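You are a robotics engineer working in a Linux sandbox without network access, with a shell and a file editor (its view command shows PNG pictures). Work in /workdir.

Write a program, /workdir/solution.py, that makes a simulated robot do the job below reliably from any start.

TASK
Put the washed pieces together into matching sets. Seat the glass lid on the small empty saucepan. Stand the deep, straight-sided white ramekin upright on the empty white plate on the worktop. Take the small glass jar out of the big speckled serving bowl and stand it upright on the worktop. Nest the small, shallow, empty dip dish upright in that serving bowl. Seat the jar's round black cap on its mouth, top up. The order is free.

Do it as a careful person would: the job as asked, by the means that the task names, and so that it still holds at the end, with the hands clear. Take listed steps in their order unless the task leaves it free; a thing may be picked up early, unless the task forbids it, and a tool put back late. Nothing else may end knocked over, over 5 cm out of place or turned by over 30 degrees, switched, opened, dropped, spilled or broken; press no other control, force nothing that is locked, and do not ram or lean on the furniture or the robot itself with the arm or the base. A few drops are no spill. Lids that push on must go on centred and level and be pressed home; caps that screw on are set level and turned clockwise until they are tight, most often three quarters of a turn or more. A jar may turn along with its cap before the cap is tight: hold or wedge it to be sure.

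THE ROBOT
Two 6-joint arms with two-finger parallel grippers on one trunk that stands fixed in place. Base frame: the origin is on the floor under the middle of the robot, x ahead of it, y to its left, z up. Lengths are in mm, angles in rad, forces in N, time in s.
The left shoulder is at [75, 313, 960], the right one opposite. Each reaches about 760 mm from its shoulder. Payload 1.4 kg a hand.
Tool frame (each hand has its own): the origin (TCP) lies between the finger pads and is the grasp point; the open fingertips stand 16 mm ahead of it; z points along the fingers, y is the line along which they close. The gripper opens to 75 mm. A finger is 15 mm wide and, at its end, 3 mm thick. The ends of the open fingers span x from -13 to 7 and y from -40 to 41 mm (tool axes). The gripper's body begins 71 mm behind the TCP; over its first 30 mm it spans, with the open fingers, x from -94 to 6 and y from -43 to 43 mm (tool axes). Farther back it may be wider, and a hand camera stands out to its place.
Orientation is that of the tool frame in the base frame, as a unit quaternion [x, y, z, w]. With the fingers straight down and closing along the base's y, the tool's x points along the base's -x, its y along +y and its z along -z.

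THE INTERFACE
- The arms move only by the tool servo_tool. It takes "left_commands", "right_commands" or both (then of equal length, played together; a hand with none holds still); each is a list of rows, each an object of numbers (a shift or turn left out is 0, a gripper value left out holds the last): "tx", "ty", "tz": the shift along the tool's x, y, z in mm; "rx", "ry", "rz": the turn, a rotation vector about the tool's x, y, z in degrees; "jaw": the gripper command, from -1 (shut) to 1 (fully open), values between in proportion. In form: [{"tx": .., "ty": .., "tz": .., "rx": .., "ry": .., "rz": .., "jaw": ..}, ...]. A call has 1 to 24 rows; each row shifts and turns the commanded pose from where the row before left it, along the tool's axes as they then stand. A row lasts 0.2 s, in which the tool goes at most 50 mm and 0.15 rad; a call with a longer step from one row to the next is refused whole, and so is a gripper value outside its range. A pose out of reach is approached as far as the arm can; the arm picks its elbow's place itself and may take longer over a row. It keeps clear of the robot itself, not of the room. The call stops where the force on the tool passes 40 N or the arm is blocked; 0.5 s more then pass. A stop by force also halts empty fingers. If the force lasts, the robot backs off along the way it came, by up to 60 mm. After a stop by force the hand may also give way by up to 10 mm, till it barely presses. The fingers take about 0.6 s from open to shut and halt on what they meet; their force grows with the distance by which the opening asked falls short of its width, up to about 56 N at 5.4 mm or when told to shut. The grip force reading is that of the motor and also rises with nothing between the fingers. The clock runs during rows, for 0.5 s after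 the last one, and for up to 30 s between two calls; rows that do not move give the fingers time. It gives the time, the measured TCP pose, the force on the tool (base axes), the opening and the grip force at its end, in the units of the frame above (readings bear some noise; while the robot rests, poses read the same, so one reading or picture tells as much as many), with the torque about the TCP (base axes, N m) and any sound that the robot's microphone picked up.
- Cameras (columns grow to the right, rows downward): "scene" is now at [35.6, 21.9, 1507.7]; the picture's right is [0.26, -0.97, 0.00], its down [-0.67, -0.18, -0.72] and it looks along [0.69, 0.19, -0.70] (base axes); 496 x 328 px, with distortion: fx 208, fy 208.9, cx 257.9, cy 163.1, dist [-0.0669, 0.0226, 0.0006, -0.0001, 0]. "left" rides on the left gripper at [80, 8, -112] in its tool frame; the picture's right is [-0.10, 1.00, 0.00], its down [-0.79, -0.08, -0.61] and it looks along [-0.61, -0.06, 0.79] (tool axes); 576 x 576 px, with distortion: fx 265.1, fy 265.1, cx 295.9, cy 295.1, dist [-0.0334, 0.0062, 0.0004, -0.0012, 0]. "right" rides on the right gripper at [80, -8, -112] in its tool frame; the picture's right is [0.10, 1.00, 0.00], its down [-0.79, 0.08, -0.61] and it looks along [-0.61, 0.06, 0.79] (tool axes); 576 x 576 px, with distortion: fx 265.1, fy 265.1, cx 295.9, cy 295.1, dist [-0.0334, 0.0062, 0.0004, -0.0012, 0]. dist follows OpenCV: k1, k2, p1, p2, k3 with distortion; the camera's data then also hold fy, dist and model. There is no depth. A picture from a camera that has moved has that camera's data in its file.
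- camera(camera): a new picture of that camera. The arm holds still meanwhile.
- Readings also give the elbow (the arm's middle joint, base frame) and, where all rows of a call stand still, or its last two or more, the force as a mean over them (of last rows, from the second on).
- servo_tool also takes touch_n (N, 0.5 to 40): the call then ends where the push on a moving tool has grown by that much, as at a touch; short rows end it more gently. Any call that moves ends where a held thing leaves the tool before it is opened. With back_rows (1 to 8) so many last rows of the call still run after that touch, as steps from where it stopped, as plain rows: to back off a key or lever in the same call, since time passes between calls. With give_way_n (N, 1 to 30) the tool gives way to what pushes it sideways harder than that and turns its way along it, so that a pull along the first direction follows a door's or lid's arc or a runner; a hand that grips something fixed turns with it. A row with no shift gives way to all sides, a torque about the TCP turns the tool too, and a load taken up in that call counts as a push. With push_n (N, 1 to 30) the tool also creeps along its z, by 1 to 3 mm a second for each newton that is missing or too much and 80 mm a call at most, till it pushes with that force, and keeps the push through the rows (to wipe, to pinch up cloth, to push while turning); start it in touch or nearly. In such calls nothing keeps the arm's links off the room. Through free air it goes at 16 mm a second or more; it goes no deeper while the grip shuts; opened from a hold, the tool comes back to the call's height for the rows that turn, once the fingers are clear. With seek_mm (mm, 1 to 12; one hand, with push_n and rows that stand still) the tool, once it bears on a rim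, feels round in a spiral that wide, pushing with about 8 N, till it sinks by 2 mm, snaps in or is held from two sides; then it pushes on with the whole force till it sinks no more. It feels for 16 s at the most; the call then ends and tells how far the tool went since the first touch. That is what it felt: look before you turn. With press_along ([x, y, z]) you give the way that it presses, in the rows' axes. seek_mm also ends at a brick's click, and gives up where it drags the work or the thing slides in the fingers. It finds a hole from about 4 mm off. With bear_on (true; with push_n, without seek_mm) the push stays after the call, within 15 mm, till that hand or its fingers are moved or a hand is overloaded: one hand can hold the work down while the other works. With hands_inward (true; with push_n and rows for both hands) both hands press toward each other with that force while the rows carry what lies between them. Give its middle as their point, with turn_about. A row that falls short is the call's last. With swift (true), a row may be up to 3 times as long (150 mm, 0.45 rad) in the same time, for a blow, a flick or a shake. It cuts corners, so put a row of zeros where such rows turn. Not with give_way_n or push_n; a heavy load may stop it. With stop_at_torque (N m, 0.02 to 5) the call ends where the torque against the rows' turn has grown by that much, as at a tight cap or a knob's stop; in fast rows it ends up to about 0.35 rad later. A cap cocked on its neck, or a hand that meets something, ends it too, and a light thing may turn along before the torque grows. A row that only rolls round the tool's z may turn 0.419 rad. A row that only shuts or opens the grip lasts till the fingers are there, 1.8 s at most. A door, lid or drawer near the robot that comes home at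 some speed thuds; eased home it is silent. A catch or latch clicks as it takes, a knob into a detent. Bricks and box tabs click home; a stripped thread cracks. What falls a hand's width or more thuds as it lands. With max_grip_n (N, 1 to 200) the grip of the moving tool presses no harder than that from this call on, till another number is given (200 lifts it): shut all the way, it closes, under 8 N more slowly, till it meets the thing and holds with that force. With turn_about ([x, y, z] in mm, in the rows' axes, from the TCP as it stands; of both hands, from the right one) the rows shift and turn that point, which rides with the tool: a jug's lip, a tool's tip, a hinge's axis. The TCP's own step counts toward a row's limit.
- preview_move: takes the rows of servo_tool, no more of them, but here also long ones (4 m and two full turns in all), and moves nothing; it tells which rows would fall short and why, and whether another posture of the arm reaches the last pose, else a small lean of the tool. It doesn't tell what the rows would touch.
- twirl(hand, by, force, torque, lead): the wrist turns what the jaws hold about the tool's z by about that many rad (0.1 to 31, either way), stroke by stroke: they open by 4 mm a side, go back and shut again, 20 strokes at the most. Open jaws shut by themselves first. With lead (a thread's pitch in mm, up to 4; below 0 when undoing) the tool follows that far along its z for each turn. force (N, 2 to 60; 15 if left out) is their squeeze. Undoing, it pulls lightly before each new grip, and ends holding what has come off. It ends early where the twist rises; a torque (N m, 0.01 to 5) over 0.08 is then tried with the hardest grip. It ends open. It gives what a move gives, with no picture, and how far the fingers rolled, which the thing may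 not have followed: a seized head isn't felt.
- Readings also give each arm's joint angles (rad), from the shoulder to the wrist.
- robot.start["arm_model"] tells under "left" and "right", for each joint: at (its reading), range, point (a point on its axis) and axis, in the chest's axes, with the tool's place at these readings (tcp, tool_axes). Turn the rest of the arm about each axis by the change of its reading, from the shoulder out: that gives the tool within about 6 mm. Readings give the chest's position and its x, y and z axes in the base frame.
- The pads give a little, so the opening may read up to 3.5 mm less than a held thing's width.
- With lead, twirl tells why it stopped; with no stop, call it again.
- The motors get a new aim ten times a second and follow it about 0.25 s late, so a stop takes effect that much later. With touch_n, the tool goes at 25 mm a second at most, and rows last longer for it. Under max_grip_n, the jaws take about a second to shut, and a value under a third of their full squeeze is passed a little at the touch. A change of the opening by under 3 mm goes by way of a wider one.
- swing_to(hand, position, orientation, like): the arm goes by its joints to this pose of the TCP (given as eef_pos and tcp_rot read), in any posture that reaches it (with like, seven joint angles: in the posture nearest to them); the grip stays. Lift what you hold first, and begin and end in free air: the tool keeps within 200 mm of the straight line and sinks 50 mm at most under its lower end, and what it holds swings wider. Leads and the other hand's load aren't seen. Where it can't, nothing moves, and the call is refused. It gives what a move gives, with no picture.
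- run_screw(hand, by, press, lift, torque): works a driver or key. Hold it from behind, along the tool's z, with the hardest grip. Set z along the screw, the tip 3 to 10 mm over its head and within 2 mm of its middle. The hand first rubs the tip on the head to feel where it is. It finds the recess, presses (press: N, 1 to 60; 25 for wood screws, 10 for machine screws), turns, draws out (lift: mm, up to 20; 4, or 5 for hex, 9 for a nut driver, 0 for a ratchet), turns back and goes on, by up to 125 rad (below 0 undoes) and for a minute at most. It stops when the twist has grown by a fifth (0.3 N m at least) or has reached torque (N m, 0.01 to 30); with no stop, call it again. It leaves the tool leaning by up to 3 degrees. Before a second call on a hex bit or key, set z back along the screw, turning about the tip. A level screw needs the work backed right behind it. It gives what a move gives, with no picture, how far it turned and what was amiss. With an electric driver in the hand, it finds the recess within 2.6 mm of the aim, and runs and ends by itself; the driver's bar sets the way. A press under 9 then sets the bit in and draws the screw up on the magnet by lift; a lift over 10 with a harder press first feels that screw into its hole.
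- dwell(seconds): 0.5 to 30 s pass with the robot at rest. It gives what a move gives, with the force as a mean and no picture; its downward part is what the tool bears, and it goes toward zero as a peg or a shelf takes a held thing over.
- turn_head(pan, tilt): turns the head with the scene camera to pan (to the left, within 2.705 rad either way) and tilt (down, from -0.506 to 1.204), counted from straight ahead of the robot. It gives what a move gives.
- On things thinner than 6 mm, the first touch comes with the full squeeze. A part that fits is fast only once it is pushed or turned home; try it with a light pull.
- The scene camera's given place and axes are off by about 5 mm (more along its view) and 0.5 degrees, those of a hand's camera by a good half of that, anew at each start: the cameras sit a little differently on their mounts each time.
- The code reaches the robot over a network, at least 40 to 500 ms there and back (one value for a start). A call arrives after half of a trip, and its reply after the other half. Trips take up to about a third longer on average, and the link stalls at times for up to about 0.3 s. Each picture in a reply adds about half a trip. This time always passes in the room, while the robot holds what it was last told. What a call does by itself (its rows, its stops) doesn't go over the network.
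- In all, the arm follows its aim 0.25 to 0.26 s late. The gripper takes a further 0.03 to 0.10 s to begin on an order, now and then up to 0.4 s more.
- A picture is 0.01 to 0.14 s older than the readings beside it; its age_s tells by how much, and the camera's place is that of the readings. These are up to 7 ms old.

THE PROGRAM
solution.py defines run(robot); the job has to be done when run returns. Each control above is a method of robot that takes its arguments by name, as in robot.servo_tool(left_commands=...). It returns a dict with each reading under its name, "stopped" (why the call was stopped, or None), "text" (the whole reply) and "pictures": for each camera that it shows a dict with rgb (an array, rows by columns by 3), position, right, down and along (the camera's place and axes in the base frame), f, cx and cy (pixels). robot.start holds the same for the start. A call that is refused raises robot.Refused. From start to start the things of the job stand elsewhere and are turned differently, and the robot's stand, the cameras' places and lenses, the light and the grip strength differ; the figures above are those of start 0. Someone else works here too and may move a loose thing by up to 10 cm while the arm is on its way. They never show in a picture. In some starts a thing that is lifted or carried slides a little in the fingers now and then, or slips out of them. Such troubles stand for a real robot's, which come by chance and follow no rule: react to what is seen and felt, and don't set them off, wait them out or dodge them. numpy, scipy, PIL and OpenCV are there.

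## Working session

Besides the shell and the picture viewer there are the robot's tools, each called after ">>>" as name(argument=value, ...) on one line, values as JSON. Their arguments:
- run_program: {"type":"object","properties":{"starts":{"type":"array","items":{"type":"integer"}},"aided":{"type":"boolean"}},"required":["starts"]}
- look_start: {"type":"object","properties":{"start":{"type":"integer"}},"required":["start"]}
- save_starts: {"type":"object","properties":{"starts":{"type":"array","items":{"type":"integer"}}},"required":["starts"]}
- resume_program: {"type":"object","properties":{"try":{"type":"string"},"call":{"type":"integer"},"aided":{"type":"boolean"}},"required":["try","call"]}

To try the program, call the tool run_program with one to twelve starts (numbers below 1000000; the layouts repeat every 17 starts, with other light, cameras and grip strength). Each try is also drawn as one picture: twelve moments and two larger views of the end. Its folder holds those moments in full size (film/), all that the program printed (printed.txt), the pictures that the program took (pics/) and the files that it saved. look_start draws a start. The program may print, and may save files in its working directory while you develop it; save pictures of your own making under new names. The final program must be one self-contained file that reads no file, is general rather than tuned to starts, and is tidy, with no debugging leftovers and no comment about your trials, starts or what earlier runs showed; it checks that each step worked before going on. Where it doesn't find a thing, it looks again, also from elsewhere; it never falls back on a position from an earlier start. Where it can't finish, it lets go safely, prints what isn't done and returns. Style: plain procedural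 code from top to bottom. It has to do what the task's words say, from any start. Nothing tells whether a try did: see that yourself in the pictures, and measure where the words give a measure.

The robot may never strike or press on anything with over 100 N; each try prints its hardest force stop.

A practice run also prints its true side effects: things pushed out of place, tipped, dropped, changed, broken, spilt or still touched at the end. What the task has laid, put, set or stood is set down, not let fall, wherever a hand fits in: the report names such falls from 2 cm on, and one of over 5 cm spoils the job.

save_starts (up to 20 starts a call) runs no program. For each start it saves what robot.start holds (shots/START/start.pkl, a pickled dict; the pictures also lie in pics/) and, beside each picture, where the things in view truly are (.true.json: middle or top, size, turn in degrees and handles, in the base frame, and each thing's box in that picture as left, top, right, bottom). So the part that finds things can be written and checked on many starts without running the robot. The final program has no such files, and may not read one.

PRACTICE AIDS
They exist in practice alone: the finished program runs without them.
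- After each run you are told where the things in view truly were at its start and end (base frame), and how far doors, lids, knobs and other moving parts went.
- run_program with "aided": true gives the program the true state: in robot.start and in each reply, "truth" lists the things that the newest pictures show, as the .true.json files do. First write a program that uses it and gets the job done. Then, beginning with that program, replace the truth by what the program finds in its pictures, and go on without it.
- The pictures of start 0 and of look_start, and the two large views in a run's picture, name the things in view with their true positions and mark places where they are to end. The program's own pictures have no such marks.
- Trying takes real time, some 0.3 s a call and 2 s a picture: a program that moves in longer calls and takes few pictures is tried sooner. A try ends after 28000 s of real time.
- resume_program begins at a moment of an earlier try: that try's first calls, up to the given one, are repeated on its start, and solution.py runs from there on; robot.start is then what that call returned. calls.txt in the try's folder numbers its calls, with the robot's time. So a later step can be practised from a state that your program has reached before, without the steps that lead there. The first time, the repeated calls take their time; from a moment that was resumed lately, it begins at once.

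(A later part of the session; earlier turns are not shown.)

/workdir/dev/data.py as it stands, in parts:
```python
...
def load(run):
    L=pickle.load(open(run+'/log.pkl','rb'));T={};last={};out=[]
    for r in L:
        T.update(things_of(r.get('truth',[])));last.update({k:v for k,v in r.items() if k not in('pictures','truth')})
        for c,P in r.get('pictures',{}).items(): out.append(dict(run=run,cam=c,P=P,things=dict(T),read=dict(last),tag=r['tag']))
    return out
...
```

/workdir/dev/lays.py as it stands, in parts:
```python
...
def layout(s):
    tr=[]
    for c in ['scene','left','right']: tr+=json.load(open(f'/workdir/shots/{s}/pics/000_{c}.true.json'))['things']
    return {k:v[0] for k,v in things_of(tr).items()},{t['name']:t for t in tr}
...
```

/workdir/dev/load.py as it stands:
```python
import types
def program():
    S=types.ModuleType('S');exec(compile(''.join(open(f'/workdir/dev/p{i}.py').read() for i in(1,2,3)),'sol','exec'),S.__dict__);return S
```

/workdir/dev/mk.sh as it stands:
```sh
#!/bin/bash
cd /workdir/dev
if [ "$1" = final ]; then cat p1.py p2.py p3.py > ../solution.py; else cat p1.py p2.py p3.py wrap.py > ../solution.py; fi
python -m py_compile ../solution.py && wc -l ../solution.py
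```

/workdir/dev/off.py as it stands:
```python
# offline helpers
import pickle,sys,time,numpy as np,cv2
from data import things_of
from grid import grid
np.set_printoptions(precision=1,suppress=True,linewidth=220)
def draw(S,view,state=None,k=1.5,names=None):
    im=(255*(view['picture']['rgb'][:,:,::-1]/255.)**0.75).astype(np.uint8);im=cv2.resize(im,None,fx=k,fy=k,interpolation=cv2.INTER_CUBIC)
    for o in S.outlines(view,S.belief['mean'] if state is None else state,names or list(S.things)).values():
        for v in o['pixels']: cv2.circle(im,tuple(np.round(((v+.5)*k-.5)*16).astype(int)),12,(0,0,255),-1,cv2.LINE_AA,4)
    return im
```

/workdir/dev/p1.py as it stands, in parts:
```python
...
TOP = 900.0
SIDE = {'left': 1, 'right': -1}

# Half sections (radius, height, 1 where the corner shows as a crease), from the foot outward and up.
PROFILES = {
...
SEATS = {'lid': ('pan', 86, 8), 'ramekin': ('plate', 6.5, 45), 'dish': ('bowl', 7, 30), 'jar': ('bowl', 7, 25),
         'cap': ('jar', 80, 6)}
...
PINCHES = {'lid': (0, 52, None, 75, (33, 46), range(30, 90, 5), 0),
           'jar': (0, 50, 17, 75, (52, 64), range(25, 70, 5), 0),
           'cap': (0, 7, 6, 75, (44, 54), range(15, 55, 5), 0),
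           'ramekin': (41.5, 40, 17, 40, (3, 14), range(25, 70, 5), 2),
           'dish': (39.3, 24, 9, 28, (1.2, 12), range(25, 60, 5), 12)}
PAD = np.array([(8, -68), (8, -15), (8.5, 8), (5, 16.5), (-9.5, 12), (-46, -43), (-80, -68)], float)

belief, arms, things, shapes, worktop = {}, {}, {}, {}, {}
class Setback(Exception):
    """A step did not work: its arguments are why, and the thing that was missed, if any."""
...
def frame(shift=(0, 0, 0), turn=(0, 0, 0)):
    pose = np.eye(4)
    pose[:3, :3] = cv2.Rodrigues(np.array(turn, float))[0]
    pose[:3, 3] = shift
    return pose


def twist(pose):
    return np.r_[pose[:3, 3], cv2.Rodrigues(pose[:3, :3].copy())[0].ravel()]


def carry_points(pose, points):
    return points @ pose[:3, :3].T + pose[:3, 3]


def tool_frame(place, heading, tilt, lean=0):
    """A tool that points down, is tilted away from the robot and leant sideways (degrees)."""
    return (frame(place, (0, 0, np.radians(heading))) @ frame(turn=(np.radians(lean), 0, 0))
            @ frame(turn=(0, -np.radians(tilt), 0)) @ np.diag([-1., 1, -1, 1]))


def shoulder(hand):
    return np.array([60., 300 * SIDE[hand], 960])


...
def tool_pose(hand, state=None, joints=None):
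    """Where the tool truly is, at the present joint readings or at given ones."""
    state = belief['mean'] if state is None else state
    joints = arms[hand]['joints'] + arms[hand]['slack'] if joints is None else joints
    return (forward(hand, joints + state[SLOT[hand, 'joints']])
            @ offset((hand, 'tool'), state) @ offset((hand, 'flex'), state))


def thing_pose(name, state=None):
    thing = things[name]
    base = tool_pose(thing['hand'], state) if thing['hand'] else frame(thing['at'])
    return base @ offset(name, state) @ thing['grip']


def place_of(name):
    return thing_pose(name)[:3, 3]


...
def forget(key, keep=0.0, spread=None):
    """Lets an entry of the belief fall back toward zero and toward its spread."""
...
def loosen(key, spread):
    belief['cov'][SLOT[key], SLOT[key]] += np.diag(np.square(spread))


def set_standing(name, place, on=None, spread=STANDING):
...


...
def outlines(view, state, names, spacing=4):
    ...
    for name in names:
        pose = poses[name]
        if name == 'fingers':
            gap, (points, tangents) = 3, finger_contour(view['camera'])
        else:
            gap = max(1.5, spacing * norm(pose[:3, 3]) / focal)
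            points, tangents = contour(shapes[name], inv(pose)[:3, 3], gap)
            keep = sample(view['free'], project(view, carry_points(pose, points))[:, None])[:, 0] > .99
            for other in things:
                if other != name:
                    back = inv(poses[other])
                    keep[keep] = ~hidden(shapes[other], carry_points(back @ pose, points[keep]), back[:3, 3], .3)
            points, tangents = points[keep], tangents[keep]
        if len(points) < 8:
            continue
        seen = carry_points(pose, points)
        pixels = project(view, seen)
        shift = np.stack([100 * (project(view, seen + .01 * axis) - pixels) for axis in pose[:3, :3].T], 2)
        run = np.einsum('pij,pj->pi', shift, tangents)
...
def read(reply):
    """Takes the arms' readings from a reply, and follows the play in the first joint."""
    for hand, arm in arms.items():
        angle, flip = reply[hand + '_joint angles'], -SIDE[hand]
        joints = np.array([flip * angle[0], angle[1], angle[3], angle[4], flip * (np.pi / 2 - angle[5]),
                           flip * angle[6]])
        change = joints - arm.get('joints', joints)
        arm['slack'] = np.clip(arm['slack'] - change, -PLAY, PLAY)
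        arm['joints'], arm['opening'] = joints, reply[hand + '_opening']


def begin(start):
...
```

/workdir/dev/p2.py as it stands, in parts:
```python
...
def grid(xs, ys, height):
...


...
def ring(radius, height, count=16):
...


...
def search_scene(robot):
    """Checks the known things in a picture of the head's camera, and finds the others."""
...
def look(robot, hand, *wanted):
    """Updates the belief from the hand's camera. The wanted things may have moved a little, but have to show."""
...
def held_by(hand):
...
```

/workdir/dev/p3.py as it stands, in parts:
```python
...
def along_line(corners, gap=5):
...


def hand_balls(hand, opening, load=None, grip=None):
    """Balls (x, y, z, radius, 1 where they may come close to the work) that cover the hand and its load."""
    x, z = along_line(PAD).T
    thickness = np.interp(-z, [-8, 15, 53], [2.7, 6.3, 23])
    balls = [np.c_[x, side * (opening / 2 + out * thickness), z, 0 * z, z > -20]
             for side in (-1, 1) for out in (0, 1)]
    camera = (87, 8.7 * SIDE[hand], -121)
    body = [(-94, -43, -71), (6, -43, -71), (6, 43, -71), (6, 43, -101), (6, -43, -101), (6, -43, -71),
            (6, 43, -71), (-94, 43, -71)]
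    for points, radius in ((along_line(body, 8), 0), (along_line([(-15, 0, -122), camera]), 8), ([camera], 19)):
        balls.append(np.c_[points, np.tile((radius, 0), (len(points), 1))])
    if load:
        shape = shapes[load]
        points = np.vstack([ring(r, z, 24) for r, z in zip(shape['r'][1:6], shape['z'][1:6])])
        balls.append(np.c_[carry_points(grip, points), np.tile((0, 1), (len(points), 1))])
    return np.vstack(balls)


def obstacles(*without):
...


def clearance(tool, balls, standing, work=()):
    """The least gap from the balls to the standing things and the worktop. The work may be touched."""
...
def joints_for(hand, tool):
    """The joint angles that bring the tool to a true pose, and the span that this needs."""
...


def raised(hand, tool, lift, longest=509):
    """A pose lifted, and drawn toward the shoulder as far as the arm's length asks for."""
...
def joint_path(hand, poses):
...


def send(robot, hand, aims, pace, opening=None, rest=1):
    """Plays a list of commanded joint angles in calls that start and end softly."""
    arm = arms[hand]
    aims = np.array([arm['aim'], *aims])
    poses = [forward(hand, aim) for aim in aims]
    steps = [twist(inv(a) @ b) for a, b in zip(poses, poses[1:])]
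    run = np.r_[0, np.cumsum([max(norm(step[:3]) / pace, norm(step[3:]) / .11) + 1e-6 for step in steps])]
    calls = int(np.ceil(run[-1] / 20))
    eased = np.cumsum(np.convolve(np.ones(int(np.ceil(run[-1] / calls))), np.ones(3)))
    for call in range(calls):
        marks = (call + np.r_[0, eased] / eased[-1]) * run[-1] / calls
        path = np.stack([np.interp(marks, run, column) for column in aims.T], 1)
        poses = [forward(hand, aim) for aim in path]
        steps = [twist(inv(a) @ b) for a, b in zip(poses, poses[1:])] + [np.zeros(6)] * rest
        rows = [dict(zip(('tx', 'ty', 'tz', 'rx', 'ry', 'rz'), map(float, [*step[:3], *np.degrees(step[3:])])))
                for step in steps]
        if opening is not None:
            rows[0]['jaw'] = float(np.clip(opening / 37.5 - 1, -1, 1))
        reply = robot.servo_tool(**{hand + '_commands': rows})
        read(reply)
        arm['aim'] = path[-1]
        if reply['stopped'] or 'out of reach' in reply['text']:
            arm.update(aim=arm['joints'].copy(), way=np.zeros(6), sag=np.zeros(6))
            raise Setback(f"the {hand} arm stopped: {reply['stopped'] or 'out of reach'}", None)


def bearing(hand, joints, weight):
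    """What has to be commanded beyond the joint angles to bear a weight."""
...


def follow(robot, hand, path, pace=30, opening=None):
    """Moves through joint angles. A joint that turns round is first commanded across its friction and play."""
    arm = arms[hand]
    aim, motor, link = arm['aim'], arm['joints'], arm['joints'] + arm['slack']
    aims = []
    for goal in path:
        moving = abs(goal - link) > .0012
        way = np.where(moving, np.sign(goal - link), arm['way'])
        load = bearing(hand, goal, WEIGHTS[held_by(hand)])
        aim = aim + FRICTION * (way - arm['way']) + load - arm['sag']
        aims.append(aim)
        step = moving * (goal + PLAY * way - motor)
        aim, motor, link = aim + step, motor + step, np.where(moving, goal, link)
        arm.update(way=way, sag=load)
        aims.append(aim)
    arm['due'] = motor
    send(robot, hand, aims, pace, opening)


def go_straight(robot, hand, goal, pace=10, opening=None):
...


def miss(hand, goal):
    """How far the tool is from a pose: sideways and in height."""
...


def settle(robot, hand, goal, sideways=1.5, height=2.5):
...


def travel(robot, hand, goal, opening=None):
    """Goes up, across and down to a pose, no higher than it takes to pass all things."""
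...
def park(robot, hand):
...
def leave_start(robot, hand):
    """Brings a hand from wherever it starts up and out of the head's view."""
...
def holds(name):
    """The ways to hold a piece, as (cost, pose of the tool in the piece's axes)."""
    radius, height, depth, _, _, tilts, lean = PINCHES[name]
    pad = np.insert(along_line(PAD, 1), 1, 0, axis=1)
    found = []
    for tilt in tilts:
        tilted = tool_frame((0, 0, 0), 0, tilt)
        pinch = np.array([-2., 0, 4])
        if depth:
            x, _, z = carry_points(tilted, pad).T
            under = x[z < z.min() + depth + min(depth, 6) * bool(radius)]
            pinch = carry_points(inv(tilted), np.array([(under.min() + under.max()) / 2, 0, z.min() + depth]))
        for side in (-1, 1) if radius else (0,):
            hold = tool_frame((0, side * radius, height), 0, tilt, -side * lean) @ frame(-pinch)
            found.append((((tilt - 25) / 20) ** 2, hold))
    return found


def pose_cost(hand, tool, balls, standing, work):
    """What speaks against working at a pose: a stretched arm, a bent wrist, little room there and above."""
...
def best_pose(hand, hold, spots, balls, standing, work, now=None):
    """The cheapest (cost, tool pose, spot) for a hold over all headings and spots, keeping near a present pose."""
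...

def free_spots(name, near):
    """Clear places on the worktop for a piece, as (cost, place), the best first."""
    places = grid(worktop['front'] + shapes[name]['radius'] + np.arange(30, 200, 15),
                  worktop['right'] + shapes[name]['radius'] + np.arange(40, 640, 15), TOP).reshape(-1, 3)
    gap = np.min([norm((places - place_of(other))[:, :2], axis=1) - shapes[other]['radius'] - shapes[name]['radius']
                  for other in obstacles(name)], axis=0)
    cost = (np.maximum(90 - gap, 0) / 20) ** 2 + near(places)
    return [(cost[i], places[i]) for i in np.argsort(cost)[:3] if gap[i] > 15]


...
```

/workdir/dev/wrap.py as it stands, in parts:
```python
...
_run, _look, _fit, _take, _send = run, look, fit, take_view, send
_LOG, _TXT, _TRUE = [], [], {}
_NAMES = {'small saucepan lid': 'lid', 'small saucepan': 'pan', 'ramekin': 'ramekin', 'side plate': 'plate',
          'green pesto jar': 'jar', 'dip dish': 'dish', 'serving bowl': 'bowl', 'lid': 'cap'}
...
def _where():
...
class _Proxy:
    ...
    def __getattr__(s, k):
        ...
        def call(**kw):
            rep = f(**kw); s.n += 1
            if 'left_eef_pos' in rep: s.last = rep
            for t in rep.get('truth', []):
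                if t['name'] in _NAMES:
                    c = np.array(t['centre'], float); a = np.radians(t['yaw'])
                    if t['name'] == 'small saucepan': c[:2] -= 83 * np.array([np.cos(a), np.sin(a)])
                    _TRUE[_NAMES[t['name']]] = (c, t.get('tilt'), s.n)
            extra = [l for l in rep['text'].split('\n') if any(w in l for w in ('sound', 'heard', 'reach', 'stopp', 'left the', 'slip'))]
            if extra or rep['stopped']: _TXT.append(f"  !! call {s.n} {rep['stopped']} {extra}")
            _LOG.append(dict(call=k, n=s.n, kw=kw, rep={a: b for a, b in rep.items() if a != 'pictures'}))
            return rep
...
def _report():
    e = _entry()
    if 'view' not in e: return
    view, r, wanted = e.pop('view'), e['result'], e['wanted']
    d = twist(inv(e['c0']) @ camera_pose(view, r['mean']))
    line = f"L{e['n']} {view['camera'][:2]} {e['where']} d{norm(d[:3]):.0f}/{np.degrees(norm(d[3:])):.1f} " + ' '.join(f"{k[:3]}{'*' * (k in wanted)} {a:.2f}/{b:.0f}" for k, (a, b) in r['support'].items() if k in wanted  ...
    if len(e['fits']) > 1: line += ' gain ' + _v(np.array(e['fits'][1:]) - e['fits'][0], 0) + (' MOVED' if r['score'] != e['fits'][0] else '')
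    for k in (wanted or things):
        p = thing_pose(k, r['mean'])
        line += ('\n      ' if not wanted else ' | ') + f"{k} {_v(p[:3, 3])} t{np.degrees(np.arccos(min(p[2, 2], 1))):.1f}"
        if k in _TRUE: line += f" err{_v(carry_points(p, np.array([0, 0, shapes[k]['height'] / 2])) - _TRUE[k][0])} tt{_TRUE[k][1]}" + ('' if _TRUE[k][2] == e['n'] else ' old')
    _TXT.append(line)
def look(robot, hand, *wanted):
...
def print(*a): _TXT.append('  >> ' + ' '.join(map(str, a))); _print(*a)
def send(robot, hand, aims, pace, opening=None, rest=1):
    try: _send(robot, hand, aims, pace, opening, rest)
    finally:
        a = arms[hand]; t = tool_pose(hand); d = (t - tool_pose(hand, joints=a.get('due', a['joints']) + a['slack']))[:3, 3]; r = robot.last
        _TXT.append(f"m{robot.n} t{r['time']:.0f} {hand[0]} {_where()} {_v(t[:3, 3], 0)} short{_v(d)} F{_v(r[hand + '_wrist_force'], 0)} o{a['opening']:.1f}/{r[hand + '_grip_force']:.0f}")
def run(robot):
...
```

```bash
cd /workdir/dev; cp p1.py p1.bak; cp p2.py p2.bak; cp p3.py p3.bak; python - <<'EOF'
import re
p1=open('p1.py').read();p2=open('p2.py').read();p3=open('p3.py').read()
def rep(s,a,b):
    assert s.count(a)==1,(s.count(a),a)
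    return s.replace(a,b)
p1=rep(p1,"SIDE = {'left': 1, 'right': -1}\n","SIDE = {'left': 1, 'right': -1}\nOTHER = {'left': 'right', 'right': 'left'}\n")
p1=rep(p1,"""PAD = np.array([(8, -68), (8, -15), (8.5, 8), (5, 16.5), (-9.5, 12), (-46, -43), (-80, -68)], float)
""","""PAD = np.array([(8, 0, -68), (8, 0, -15), (8.5, 0, 8), (5, 0, 16.5), (-9.5, 0, 12), (-46, 0, -43), (-80, 0, -68)])

# Screwing: one stroke in degrees, the opening between strokes, and the twist (N m) at which the cap is tight.
STROKE, REGRIP, TIGHT = 75, 64, .5
""")
p1=rep(p1,"""            for other in things:
                if other != name:
""","""            if name == 'cap' and things[name]['hand']:
                keep &= points[:, 2] < 9  # seen from so low, the glossy top has no sure edge
            for other in things:
                if other != name:
""")
p1=rep(p1,"arm['joints'], arm['opening'] = joints, reply[hand + '_opening']","arm.update(joints=joints, opening=reply[hand + '_opening'], moment=reply[hand + '_moment'][2])")
p3=rep(p3,"    x, z = along_line(PAD).T\n","    x, _, z = along_line(PAD).T\n")
p3=rep(p3,"    pad = np.insert(along_line(PAD, 1), 1, 0, axis=1)\n","")
p3=rep(p3,"carry_points(tilted, pad).T","carry_points(tilted, along_line(PAD, 1)).T")
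p3=rep(p3,"def send(robot, hand, aims, pace, opening=None, rest=1):","def send(robot, hand, aims, pace, opening=None, rest=1, **limits):")
p3=rep(p3,"robot.servo_tool(**{hand + '_commands': rows})","robot.servo_tool(**{hand + '_commands': rows}, **limits)")
p3=rep(p3,"def follow(robot, hand, path, pace=30, opening=None):","def follow(robot, hand, path, pace=30, opening=None, **limits):")
p3=rep(p3,"    send(robot, hand, aims, pace, opening)\n","    send(robot, hand, aims, pace, opening, **limits)\n")
i=p3.index('def free_spots');p3=p3[:i]+'''def slanted_pose(hand, name, hold, spots, seat, slants, now=None):
    """The cheapest (cost, tool pose) that stands a held piece on one of the spots, upright or a little slanted."""
    balls, standing = hand_balls(hand, PINCHES[name][3], name, inv(hold)), obstacles(name)
    facing = frame(turn=(0, 0, np.arctan2(-hold[0, 1], hold[1, 1])))
    best = (np.inf, None)
    for slant in slants:
        for turn in carry_points(facing, ring(slant, 0, 4 if slant else 1)):
            if 100 * slant < best[0]:
                leant = frame((0, 0, slant * shapes[name]['r'][1]), turn) @ hold
                cost, tool, _ = best_pose(hand, leant, spots, balls, standing, (seat, 'worktop'), now)
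                best = min(best, (cost + 100 * slant, tool), key=lambda option: option[0])
    return best


def screwing_holds(holder):
    """In the jar's axes, how one hand holds it from the front, and in the cap's, the other's clockwise stroke."""
    facing = -30 * SIDE[holder]
    headings = facing + 82 * SIDE[holder] + STROKE * np.linspace(.5, -.5, 9)
    return (tool_frame((0, 0, 27), facing, 85) @ frame((0, 0, -4)),
            [tool_frame((0, 0, 7), heading, 30) @ frame((2, 0, -8)) for heading in headings])


def screwing_cost(holder, place):
    """What speaks against screwing the cap on with the jar at a place."""
    hold, stroke = screwing_holds(holder)
    standing, turner, mouth = obstacles('jar', 'cap'), OTHER[holder], frame(place + (0, 0, SEATS['cap'][1]))
    return (pose_cost(holder, frame(place) @ hold, hand_balls(holder, 75), standing, ('worktop',))
            + max(pose_cost(turner, mouth @ end, hand_balls(turner, REGRIP), standing, ()) for end in stroke[::8]))


def crowding(name, places):
    """What speaks against standing a piece at places that are near other things."""
    gap = np.min([norm((places - place_of(other))[:, :2], axis=1) - shapes[other]['radius'] - shapes[name]['radius']
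                  for other in obstacles(name) if things[other]['on'] != name], axis=0)
    return np.where(gap > 15, (np.maximum(90 - gap, 0) / 20) ** 2, np.inf)


def stretch(hand, places):
    return (np.maximum(norm((places - shoulder(hand))[..., :2], axis=-1) - 450, 0) / 50) ** 2


def cheapest(costs, places):
    return [(costs[i] - costs.min(), places[i]) for i in np.argsort(costs)[:4] if costs[i] < np.inf]


def goal_spots(name):
    """Where a piece is to end, as (cost, place), and what it will rest on."""
    if name == 'jar':
        places = grid([worktop['front'] + 60], np.arange(-240, 241, 15), TOP)[0]
        costs = crowding(name, places) + [min(screwing_cost(hand, place) for hand in SIDE) for place in places]
        for other in {'jar', 'cap'} & set(things):
            costs += np.min([stretch(hand, places) + stretch(hand, place_of(other)) for hand in SIDE], axis=0)
        return cheapest(costs, places), 'worktop'
    seat, height, _ = SEATS[name]
    middle = place_of(seat) + (0, 0, height)
    shifts = ring(12, 0, 6) if name in ('ramekin', 'dish') else []
    return [(0, middle)] + [(4, middle + shift) for shift in shifts], seat


def choose_grasp(name, favourite=None):
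    """The hand and the hold that serve best both where the piece stands and where it is to go."""
    spots, seat = goal_spots(name)
    best = (np.inf, None, None)
    for slant in SLANTS[name]:
        for hand in SIDE:
            balls = hand_balls(hand, PINCHES[name][3])
            for cost, hold in holds(name):
                cost += 2 * (favourite not in (None, hand))
                if cost < best[0]:
                    cost += slanted_pose(hand, name, hold, spots, seat, [slant])[0]
                if cost < best[0]:
                    more, tool, _ = best_pose(hand, hold, [(0, place_of(name))], balls, obstacles(), (name, 'worktop'))
                    best = min(best, (cost + more, hand, tool), key=lambda option: option[0])
        if best[1]:
            return best[1], frame(-place_of(name)) @ best[2]
    raise Setback(f'no hand can bring the {name} to its place', None)


# ---------------------------------------------------------------- picking up and setting down

def top_of(name):
    """The height of a standing thing with what is on it."""
    return max(place_of(one)[2] + shapes[one]['height'] for one in things if name in (one, things[one]['on']))


def headroom(name, tool):
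    """How far the tool has to rise for the fingers to clear a standing piece."""
    return top_of(name) - carry_points(tool, PAD)[:, 2].min() + 10


def view_pose(hand, name, like):
    """A pose above a piece from which the hand's camera sees all of it, turned about as a given pose is."""
    top = place_of(name)
    top[2] = max(top_of(one) for one in (name, things[name]['on']) if one in things) + 45
    heading, tilt = np.degrees([np.arctan2(-like[0, 1], like[1, 1]), np.arccos(-like[2, 2])])
    return raised(hand, tool_frame(top, heading, min(tilt, 45)) @ frame((0, 0, -45)), 0)


def inspect(robot, hand, name, like):
    travel(robot, hand, view_pose(hand, name, like), 75)
    look(robot, hand, name)


def set_fingers(robot, hand, opening, **limits):
    send(robot, hand, [arms[hand]['aim']], 10, opening, 2, **limits)


def release(robot, hand, opening):
    """Takes all push and pull off the arm, then opens the fingers."""
    send(robot, hand, [arms[hand]['joints']], 6)
    arms[hand].update(way=np.zeros(6), sag=np.zeros(6))
    set_fingers(robot, hand, opening)


def rise(robot, hand, lift):
    start = tool_pose(hand)
    follow(robot, hand, joint_path(hand, [raised(hand, start, part) for part in np.linspace(5, lift, 6)]), 10)


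def is_gripped(hand, name):
    least, most = PINCHES[name][4]
    return least < arms[hand]['opening'] < most


def straddle(robot, hand, name, grasp, opening):
    """Brings the open fingers down around a piece by sight."""
    def goal(lift=0):
        return raised(hand, frame(place_of(name)) @ grasp, lift, 511)

    above = headroom(name, goal())
    travel(robot, hand, goal(above + 12), opening)
    go_straight(robot, hand, goal(above))
    look(robot, hand, name)
    settle(robot, hand, goal(above), 2, 4)
    go_straight(robot, hand, goal())
    if (tool_pose(hand) @ arms[hand]['mount'])[2, 3] > TOP + 10:
        look(robot, hand, name)
    settle(robot, hand, goal(), 2, 2.5)


def pinch(robot, hand, name, force=200):
    set_fingers(robot, hand, 0, max_grip_n=force)
    if not is_gripped(hand, name):
        raise Setback(f'the fingers did not close on the {name}', None)


def pick_up(robot, name):
    """Takes a piece and lifts it a little. Gives the hand that holds it."""
    hand = None
    for _ in range(3):
        chosen, grasp = choose_grasp(name, hand)
        if chosen == hand:
            break
        if hand:
            park(robot, hand)
        hand = chosen
        loosen(name, [6, 6, 0, 0, 0, 0])
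        inspect(robot, hand, name, grasp)
    else:
        raise Setback(f'no hand suits the {name}', None)
    radius, height, _, opening, *_ = PINCHES[name]
    straddle(robot, hand, name, grasp, opening)
    before = thing_pose(name)
    pinch(robot, hand, name)
    grip = inv(tool_pose(hand)) @ before
    beside = carry_points(grip, np.array([0, 0, height]))[1]
    grip[1, 3] += np.sign(beside) * radius - beside
    things[name] = {'hand': hand, 'grip': grip, 'on': None}
    forget(name, spread=[2, 1, 2, .06, .04, .04] if radius else [1.5, 1, 1.5, .015, .02, .015])
    go_straight(robot, hand, raised(hand, tool_pose(hand), 35, 511))
    look(robot, hand, name)
    return hand


def level_pose(hand, name, spots, seat, now=None):
    """The tool pose that stands the held piece on one of the spots, as upright as reach and room allow."""
    pose = thing_pose(name)
    hold = frame(turn=np.cross(pose[:3, 2], (0, 0, 1))) @ frame(-pose[:3, 3]) @ tool_pose(hand)
    tool = slanted_pose(hand, name, hold, spots, seat, SLANTS[name], now)[1]
    if tool is None:
        raise Setback(f'the {name} cannot be brought to the {seat} as it is held', None)
    return tool


def lower(robot, hand, goal):
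    """Lowers the tool to a pose, then leans on lightly until something bears the load."""
    arm = arms[hand]
    go_straight(robot, hand, goal, 4)
    for _ in range(4):
        height = tool_pose(hand)[2, 3]
        follow(robot, hand, [arm['joints'] + arm['slack'] + bearing(hand, arm['joints'], -1.2)], 4)
        if height - 2.5 < tool_pose(hand)[2, 3] < goal[2, 3] + 3:
            break


def rest_height(name, seat):
    return TOP if seat == 'worktop' else place_of(seat)[2] + SEATS[name][1]


def let_go(robot, hand, name, seat):
    """Opens the fingers and draws the hand up and away from a piece that has been set down."""
    place = place_of(name)
    release(robot, hand, PINCHES[name][3])
    place[2] = rest_height(name, seat)
    set_standing(name, place, None if seat == 'worktop' else seat, [3, 3, 3, .1, .1, .002])
    rise(robot, hand, headroom(name, tool_pose(hand)) + 10)


def set_down(robot, hand, name):
    """Carries the held piece over its seat, aligns it by sight and sets it down."""
    spots, seat = goal_spots(name)
    both = (name,) if seat == 'worktop' else (name, seat)
    within, hover, proud = FITS[name]

    def goal(now):
        return level_pose(hand, name, spots if seat == 'worktop' else goal_spots(name)[0], seat, now)

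    travel(robot, hand, raised(hand, goal(None), 45))
    if seat != 'worktop':
        loosen(seat, [5, 5, 0, 0, 0, 0])
    look(robot, hand, *both)
    for _ in range(4):
        for _ in range(4):
            over = raised(hand, goal(tool_pose(hand)), hover, 511)
            go_straight(robot, hand, over)
            settle(robot, hand, over, .8 * within, hover / 3)
            look(robot, hand, *both)
            final = goal(tool_pose(hand))
            if miss(hand, final)[0] < within:
                break
        lower(robot, hand, final)
        look(robot, hand, *both)
        if (tool_pose(hand) - goal(tool_pose(hand)))[2, 3] < proud:
            break
        rise(robot, hand, 10)
    let_go(robot, hand, name, seat)
    inspect(robot, hand, name, tool_pose(hand))


# ---------------------------------------------------------------- screwing the cap on

def turn_cap(robot, hand):
    """Turns the pinched cap clockwise by one stroke, with a light push. Tells how far it went, in degrees."""
    start, middle = tool_pose(hand), place_of('cap')
    poses = [frame(middle, (0, 0, -turn)) @ frame(-middle) @ start for turn in np.radians(np.linspace(0, STROKE, 9))]
    follow(robot, hand, [joints + bearing(hand, joints, -2.5) for joints in joint_path(hand, poses)], 10,
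           stop_at_torque=TIGHT)
    return -np.degrees(twist(tool_pose(hand) @ inv(start))[5])


def tighten(robot):
    """Holds the jar with one hand and turns its cap with the other, stroke by stroke, until it is tight."""
    holder = min(SIDE, key=lambda hand: screwing_cost(hand, place_of('jar')))
    turner, (hold, stroke) = OTHER[holder], screwing_holds(holder)
    inspect(robot, holder, 'jar', hold)
    straddle(robot, holder, 'jar', hold, 75)
    pinch(robot, holder, 'jar')
    for name in ('jar', 'cap'):
        loosen(name, [3, 3, 0, 0, 0, 0])
    inspect(robot, turner, 'cap', stroke[0])
    straddle(robot, turner, 'cap', stroke[0], REGRIP)
    for _ in range(7):
        pinch(robot, turner, 'cap', 25)
        try:
            turned = turn_cap(robot, turner)
        except Setback as setback:
            turned = setback.args
        print('stroke', turned, arms[turner]['moment'], arms[holder]['moment'])
        tight = arms[turner]['moment'] > .7 * TIGHT
        release(robot, turner, REGRIP)
        if tight:
            break
        follow(robot, turner, joint_path(turner, [frame(place_of('cap')) @ pose for pose in stroke[::-1]]), 15)
        loosen('cap', [1, 1, 1, 0, 0, 0])
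        look(robot, turner, 'cap')
        settle(robot, turner, frame(place_of('cap')) @ stroke[0], 2, 2.5)
    rise(robot, turner, headroom('cap', tool_pose(turner)) + 30)
    park(robot, turner)
    release(robot, holder, 75)
    rise(robot, holder, headroom('jar', tool_pose(holder)) + 10)
    inspect(robot, holder, 'cap', tool_pose(holder))
    return tight


# ---------------------------------------------------------------- the job

def is_done(name):
    if name not in things or things[name]['hand']:
        return False
    pose, on = thing_pose(name), things[name]['on']
    if name == 'jar':
        return on is None and pose[2, 2] > .99
    seat, height, room = SEATS[name]
    if on != seat or seat not in things:
        return False
    apart = pose[:3, 3] - place_of(seat)
    return norm(apart[:2]) < room and abs(apart[2] - height) < 5 and pose[2, 2] > .99


def is_due(name):
    """Whether a piece is still to be moved, and can be now."""
    if name not in things or is_done(name):
        return False
    if name == 'jar':
        return True
    return SEATS[name][0] in things and (name in ('lid', 'ramekin') or is_done('jar'))


def put_aside(robot, hand, name):
    """Sets a held piece down on the nearest clear part of the worktop."""
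    places = grid(worktop['front'] + shapes[name]['radius'] + np.arange(30, 200, 15),
                  worktop['right'] + shapes[name]['radius'] + np.arange(40, 640, 15), TOP).reshape(-1, 3)
    costs = crowding(name, places) + stretch(hand, places) + norm(places - place_of(name), axis=1) / 200
    goal = level_pose(hand, name, cheapest(costs, places), 'worktop')
    travel(robot, hand, raised(hand, goal, 30))
    lower(robot, hand, goal)
    let_go(robot, hand, name, 'worktop')


def clear_hands(robot):
    """Sets down what is still held and brings both hands out of the head's view."""
    for hand in SIDE:
        name = held_by(hand)
        if name:
            read(robot.dwell(seconds=.5))
            if is_gripped(hand, name):
                put_aside(robot, hand, name)
            else:
                release(robot, hand, PINCHES[name][3])
                del things[name]
        park(robot, hand)


def run(robot):
    begin(robot.start)
    for hand in SIDE:
        leave_start(robot, hand)
    tries = dict.fromkeys(('lid', 'ramekin', 'jar', 'dish', 'cap'), 0)
    while True:
        search_scene(robot)
        name = next((name for name in tries if tries[name] < 3 and is_due(name)), None)
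        if name is None:
            break
        tries[name] += 1
        missed = None
        try:
            set_down(robot, pick_up(robot, name), name)
        except Setback as setback:
            why, missed = setback.args
            print(f'Setback with the {name}: {why}.')
        clear_hands(robot)
        things.pop(missed, None)
    if is_done('cap'):
        tighten(robot)
        clear_hands(robot)
    undone = [name for name in tries if not is_done(name)]
    print('Not done: ' + ', '.join(undone) + '.' if undone else 'All pieces are in place.')
'''
p1=rep(p1,"# Screwing: one stroke","""# The slants at which each piece may be set down where reach or room ask for it.
SLANTS = {'lid': (0, .07, .14), 'jar': (0, .07, .14), 'cap': (0, .04), 'ramekin': (0, .07, .14), 'dish': (0, .12, .24)}
# For setting down: how well a piece is aligned, how high it hovers meanwhile, how proud it may stand when let go.
FITS = {'lid': (2.5, 16, 4), 'jar': (5, 16, 4), 'cap': (1, 12, 3), 'ramekin': (5, 16, 4), 'dish': (5, 16, 5)}
# Screwing: one stroke""")
open('p1.py','w').write(p1);open('p2.py','w').write(p2);open('p3.py','w').write(p3)
w=open('wrap.py').read()
w=rep(w,"def send(robot, hand, aims, pace, opening=None, rest=1):\n    try: _send(robot, hand, aims, pace, opening, rest)","def send(robot, hand, *a, **k):\n    try: _send(robot, hand, *a, **k)")
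w=rep(w,"o{a['opening']:.1f}/{r[hand + '_grip_force']:.0f}\")","o{a['opening']:.1f}/{r[hand + '_grip_force']:.0f}\" + (f\" M{a['moment']:.2f}\" if 'tighten' in _where() else ''))")
w=rep(w,"_TRUE[_NAMES[t['name']]] = (c, t.get('tilt'), s.n)","_TRUE[_NAMES[t['name']]] = (c, t.get('tilt'), s.n, t['yaw'])")
w=rep(w,"    _TXT.append(line)","    if 'tighten' in e['where'] and 'cap' in _TRUE: line += f\" yaw {_TRUE['cap'][3]} {_TRUE['jar'][3]} z{_TRUE['cap'][0][2]}\"\n    _TXT.append(line)")
open('wrap.py','w').write(w)
EOF
cat > t5.py <<'EOF'
from off import *
from load import program
from lays import layout
S=program()
for s in map(int,sys.argv[1:]):
    d=pickle.load(open(f'../shots/{s}/start.pkl','rb'));S.begin(d);T=layout(s)[0]
    S.worktop.update(front=T['bowl'][0]-630+355,right=T['bowl'][1]+125-245)
    for k,p in T.items():S.set_standing(k,p,'bowl' if k=='jar' else None)
    line=f'{s}:';t0=time.time()
    for name in('lid','ramekin','jar','dish','cap'):
        try:
            h,g=S.choose_grasp(name);spots,seat=S.goal_spots(name)
            b=S.hand_balls(h,S.PINCHES[name][3],name,np.linalg.inv(g))
            c,tool=S.slanted_pose(h,name,g,spots,seat,S.SLANTS[name]);P=tool@np.linalg.inv(g);spot=P[:3,3]
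            g1=S.clearance(S.frame(S.place_of(name))@g,S.hand_balls(h,S.PINCHES[name][3]),S.obstacles(),(name,'worktop'))
            g2=S.clearance(tool,b,S.obstacles(name),(seat,))
            line+=f" {name[:3]} {h[0]} t{np.degrees(np.arccos(-g[2,2]/np.hypot(g[2,2],g[2,0]))):.0f} s{np.degrees(np.arccos(min(1,P[2,2]))):.0f} L{S.joints_for(h,tool)[1]:.0f} g{g1:.0f}/{g2:.0f} c{c:.0f}"+(f' @{spot[1]:.0f}' if name=='jar' else '')+' |'
            S.set_standing(name,spot,None if name=='jar' else seat)
        except S.Setback as e:line+=f' {name} FAIL |'
    print(line,[round(float(S.screwing_cost(h,S.place_of('jar'))),1) for h in S.SIDE],f'{time.time()-t0:.0f}s',flush=True)
EOF
export OMP_NUM_THREADS=1; (python t5.py 0 1 2 3 4 5 6 7 8 > /tmp/o1 2>&1 &  python t5.py 9 10 11 12 13 14 15 16 > /tmp/o2 2>&1; wait); cat /tmp/o1 /tmp/o2; python -c "
from load import program
import numpy as np
S=program();np.set_printoptions(precision=1,suppress=True)
print(S.carry_points(S.screwing_holds('left')[1][4],S.PAD)[2:5,2], S.carry_points(np.linalg.inv(S.screwing_holds('left')[1][4]),np.array([[0,0,0],[0,0,6.],[0,0,12]])))"
```

```text
0: lid l t60 s0 L479 g18/32 c0 | ram l t45 s0 L478 g11/6 c0 | jar r t45 s0 L367 g14/23 c0 @15 | dis r t35 s0 L492 g18/7 c12 | cap l t25 s0 L461 g21/36 c0 | [1.5, 1.7] 2s
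1: lid l t60 s0 L478 g18/32 c0 | ram r t50 s0 L493 g10/6 c2 | jar r t40 s0 L331 g15/21 c0 @-105 | dis r t30 s0 L490 g21/7 c9 | cap r t25 s0 L422 g21/36 c0 | [2.6, inf] 2s
2: lid l t65 s0 L492 g7/25 c2 | ram l t45 s0 L478 g11/6 c0 | jar r t45 s0 L376 g14/23 c0 @30 | dis r t35 s0 L492 g18/7 c12 | cap l t25 s0 L454 g22/36 c0 | [2.1, 1.8] 1s
3: lid l t70 s0 L480 g21/22 c0 | ram r t40 s0 L482 g13/6 c0 | jar r t40 s0 L388 g15/22 c0 @15 | dis r t30 s0 L490 g21/7 c9 | cap r t25 s0 L477 g21/36 c0 | [1.5, 1.7] 1s
4: lid l t65 s0 L474 g22/25 c0 | ram r t50 s0 L493 g10/6 c2 | jar r t40 s0 L337 g15/21 c0 @-90 | dis r t30 s0 L490 g21/7 c9 | cap r t25 s0 L428 g21/36 c0 | [2.4, inf] 1s
5: lid l t50 s0 L477 g24/32 c0 | ram r t45 s0 L481 g11/6 c0 | jar r t30 s0 L352 g15/29 c0 @-75 | dis r t25 s0 L481 g23/7 c6 | cap l t30 s0 L464 g22/35 c0 | [2.2, 0.9] 2s
6: lid l t60 s0 L485 g24/32 c0 | ram l t50 s0 L476 g10/6 c0 | jar r t40 s0 L357 g15/21 c0 @-45 | dis r t30 s0 L492 g21/7 c11 | cap l t30 s0 L473 g22/35 c0 | [2.0, 3.7] 1s
7: lid l t60 s0 L477 g24/32 c0 | ram r t50 s0 L493 g10/6 c2 | jar r t40 s0 L343 g15/21 c0 @-75 | dis r t30 s0 L490 g21/7 c9 | cap r t25 s0 L434 g21/36 c0 | [2.3, inf] 1s
8: lid l t60 s0 L488 g18/32 c1 | ram r t55 s0 L483 g8/6 c0 | jar r t40 s0 L320 g15/21 c0 @-135 | dis r t25 s0 L489 g23/6 c9 | cap r t25 s0 L412 g21/36 c0 | [3.0, inf] 1s
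9: lid l t50 s0 L477 g24/32 c0 | ram r t45 s0 L481 g11/6 c0 | jar r t30 s0 L352 g15/29 c0 @-75 | dis r t25 s0 L481 g23/7 c6 | cap l t30 s0 L464 g22/35 c0 | [2.2, 0.9] 2s
10: lid l t85 s0 L484 g20/24 c0 | ram r t50 s0 L479 g10/6 c0 | jar r t50 s0 L350 g13/24 c0 @-45 | dis r t45 s7 L498 g14/5 c24 | cap r t30 s0 L460 g22/35 c0 | [4.7, inf] 2s
11: lid l t60 s0 L486 g21/32 c0 | ram r t45 s0 L492 g11/6 c1 | jar r t40 s0 L325 g15/21 c0 @-120 | dis r t25 s0 L489 g23/6 c9 | cap r t25 s0 L417 g21/36 c0 | [2.8, inf] 2s
12: lid l t60 s0 L486 g24/32 c0 | ram r t45 s0 L492 g11/6 c1 | jar r t40 s0 L325 g15/21 c0 @-120 | dis r t25 s0 L489 g23/6 c9 | cap r t25 s0 L417 g21/36 c0 | [2.8, inf] 2s
13: lid l t60 s0 L477 g24/32 c0 | ram r t50 s0 L493 g10/6 c2 | jar r t40 s0 L331 g15/21 c0 @-105 | dis r t30 s0 L490 g21/7 c9 | cap r t25 s0 L422 g21/36 c0 | [2.6, inf] 2s
14: lid l t65 s0 L476 g22/25 c0 | ram r t45 s0 L492 g11/6 c1 | jar r t40 s0 L331 g15/21 c0 @-105 | dis r t25 s0 L489 g23/6 c9 | cap r t25 s0 L422 g22/36 c0 | [2.6, inf] 2s
15: lid l t60 s0 L471 g24/32 c0 | ram l t50 s0 L476 g10/6 c0 | jar r t40 s0 L372 g15/21 c0 @-15 | dis r t30 s0 L492 g21/7 c11 | cap l t25 s0 L477 g21/36 c0 | [1.7, 1.5] 1s
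16: lid l t60 s0 L471 g18/32 c0 | ram l t50 s0 L476 g10/6 c0 | jar r t40 s0 L364 g15/21 c0 @-30 | dis r t30 s0 L492 g21/7 c11 | cap l t30 s0 L465 g22/35 c0 | [1.8, 2.1] 2s
[ 1.8 -3.9  7.3] [[ 1.5 -0.  14.1]
 [-1.5 -0.   8.9]
 [-4.5 -0.   3.7]]
```

```bash
cd /workdir/dev; ./mk.sh
```

```text
1326 ../solution.py
```

>>> run_program(starts=[8], aided=true)

```text
start 8: the program ran to its end; ended at 394 s after 193 calls; force stops 0; side effects: none; picture: runs/015_start8/film.png
truly, at the start (base frame, mm): small saucepan lid middle [462.0, 215.0, 929.0], turned 177.0 degrees; small saucepan middle [696.0, 254.0, 949.0], turned 82.0 degrees; ramekin middle [422.0, -121.0, 923.0], turned 65.0 degrees; side plate middle [661.0, -51.0, 910.0], turned -3.0 degrees; green pesto jar middle [630.0, -275.0, 950.0], turned -90.0 degrees; right worktop top [770.0, -35.0, 900.0], turned -90.0 degrees; dip dish middle [460.0, -290.0, 915.0], turned 177.0 degrees; serving bowl middle [630.0, -275.0, 942.0], turned -90.0 degrees; lid middle [450.0, -10.0, 906.0], turned -90.0 degrees; inset hob front knob middle [515.0, 388.0, 920.0], turned to 0.0 degrees (shut 0.0, open 240.0); inset hob rear knob middle [620.0, 388.0, 920.0], turned to 0.0 degrees (shut 0.0, open 240.0); top utensil chest drawer middle [592.0, -50.0, 779.0], slid to 0.0 (shut 0.0, open 475.0); right pan cupboard door middle [394.0, 488.0, 510.0], turned to 0.0 degrees (shut 0.0, open 108.0)
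truly, at the end (base frame, mm): small saucepan lid middle [686.0, 171.0, 1015.0], turned 177.0 degrees; small saucepan middle [696.0, 254.0, 949.0], turned 82.0 degrees; ramekin middle [670.0, -46.0, 929.0], turned 85.0 degrees; side plate middle [661.0, -51.0, 910.0], turned -3.0 degrees; green pesto jar middle [406.0, -140.0, 943.0], turned -77.0 degrees; dip dish middle [642.0, -272.0, 922.0], turned -150.0 degrees; serving bowl middle [630.0, -275.0, 942.0], turned -90.0 degrees; lid middle [406.0, -140.0, 983.0], turned -20.0 degrees; inset hob front knob middle [515.0, 388.0, 920.0], turned to 0.0 degrees (shut 0.0, open 240.0); striped tea towel middle [592.0, 749.0, 915.0], its own corners [[794.0, 710.0, 913.0], [824.0, 685.0, 913.0], [518.0, 660.0, 913.0], [472.0, 646.0, 915.0]], 38% lying open; inset hob rear knob middle [620.0, 388.0, 920.0], turned to 0.0 degrees (shut 0.0, open 240.0)
truly, parts that move: inset hob front knob turns from 0 (shut) to 240 (open) degrees: 0 at the start, 0 to 0 on the way, 0 at the end; inset hob rear knob turns from 0 (shut) to 240 (open) degrees: 0 at the start, 0 to 0 on the way, 0 at the end; top utensil chest drawer slides from 0 (shut) to 475 (open) mm: 0 at the start, 0 to 0 on the way, 0 at the end; right pan cupboard door turns from 0 (shut) to 108 (open) degrees: 0 at the start, 0 to 0 on the way, 0 at the end; second utensil chest drawer slides from 0 (shut) to 475 (open) mm: 0 at the start, 0 to 0 on the way, 0 at the end
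stroke 75.00803365960665 0.11 -0.05
stroke 74.88082184293238 0.09 -0.04
stroke 74.80580175524888 0.1 -0.04
stroke 72.21175530631426 0.65 -0.64
Not done: cap.
```

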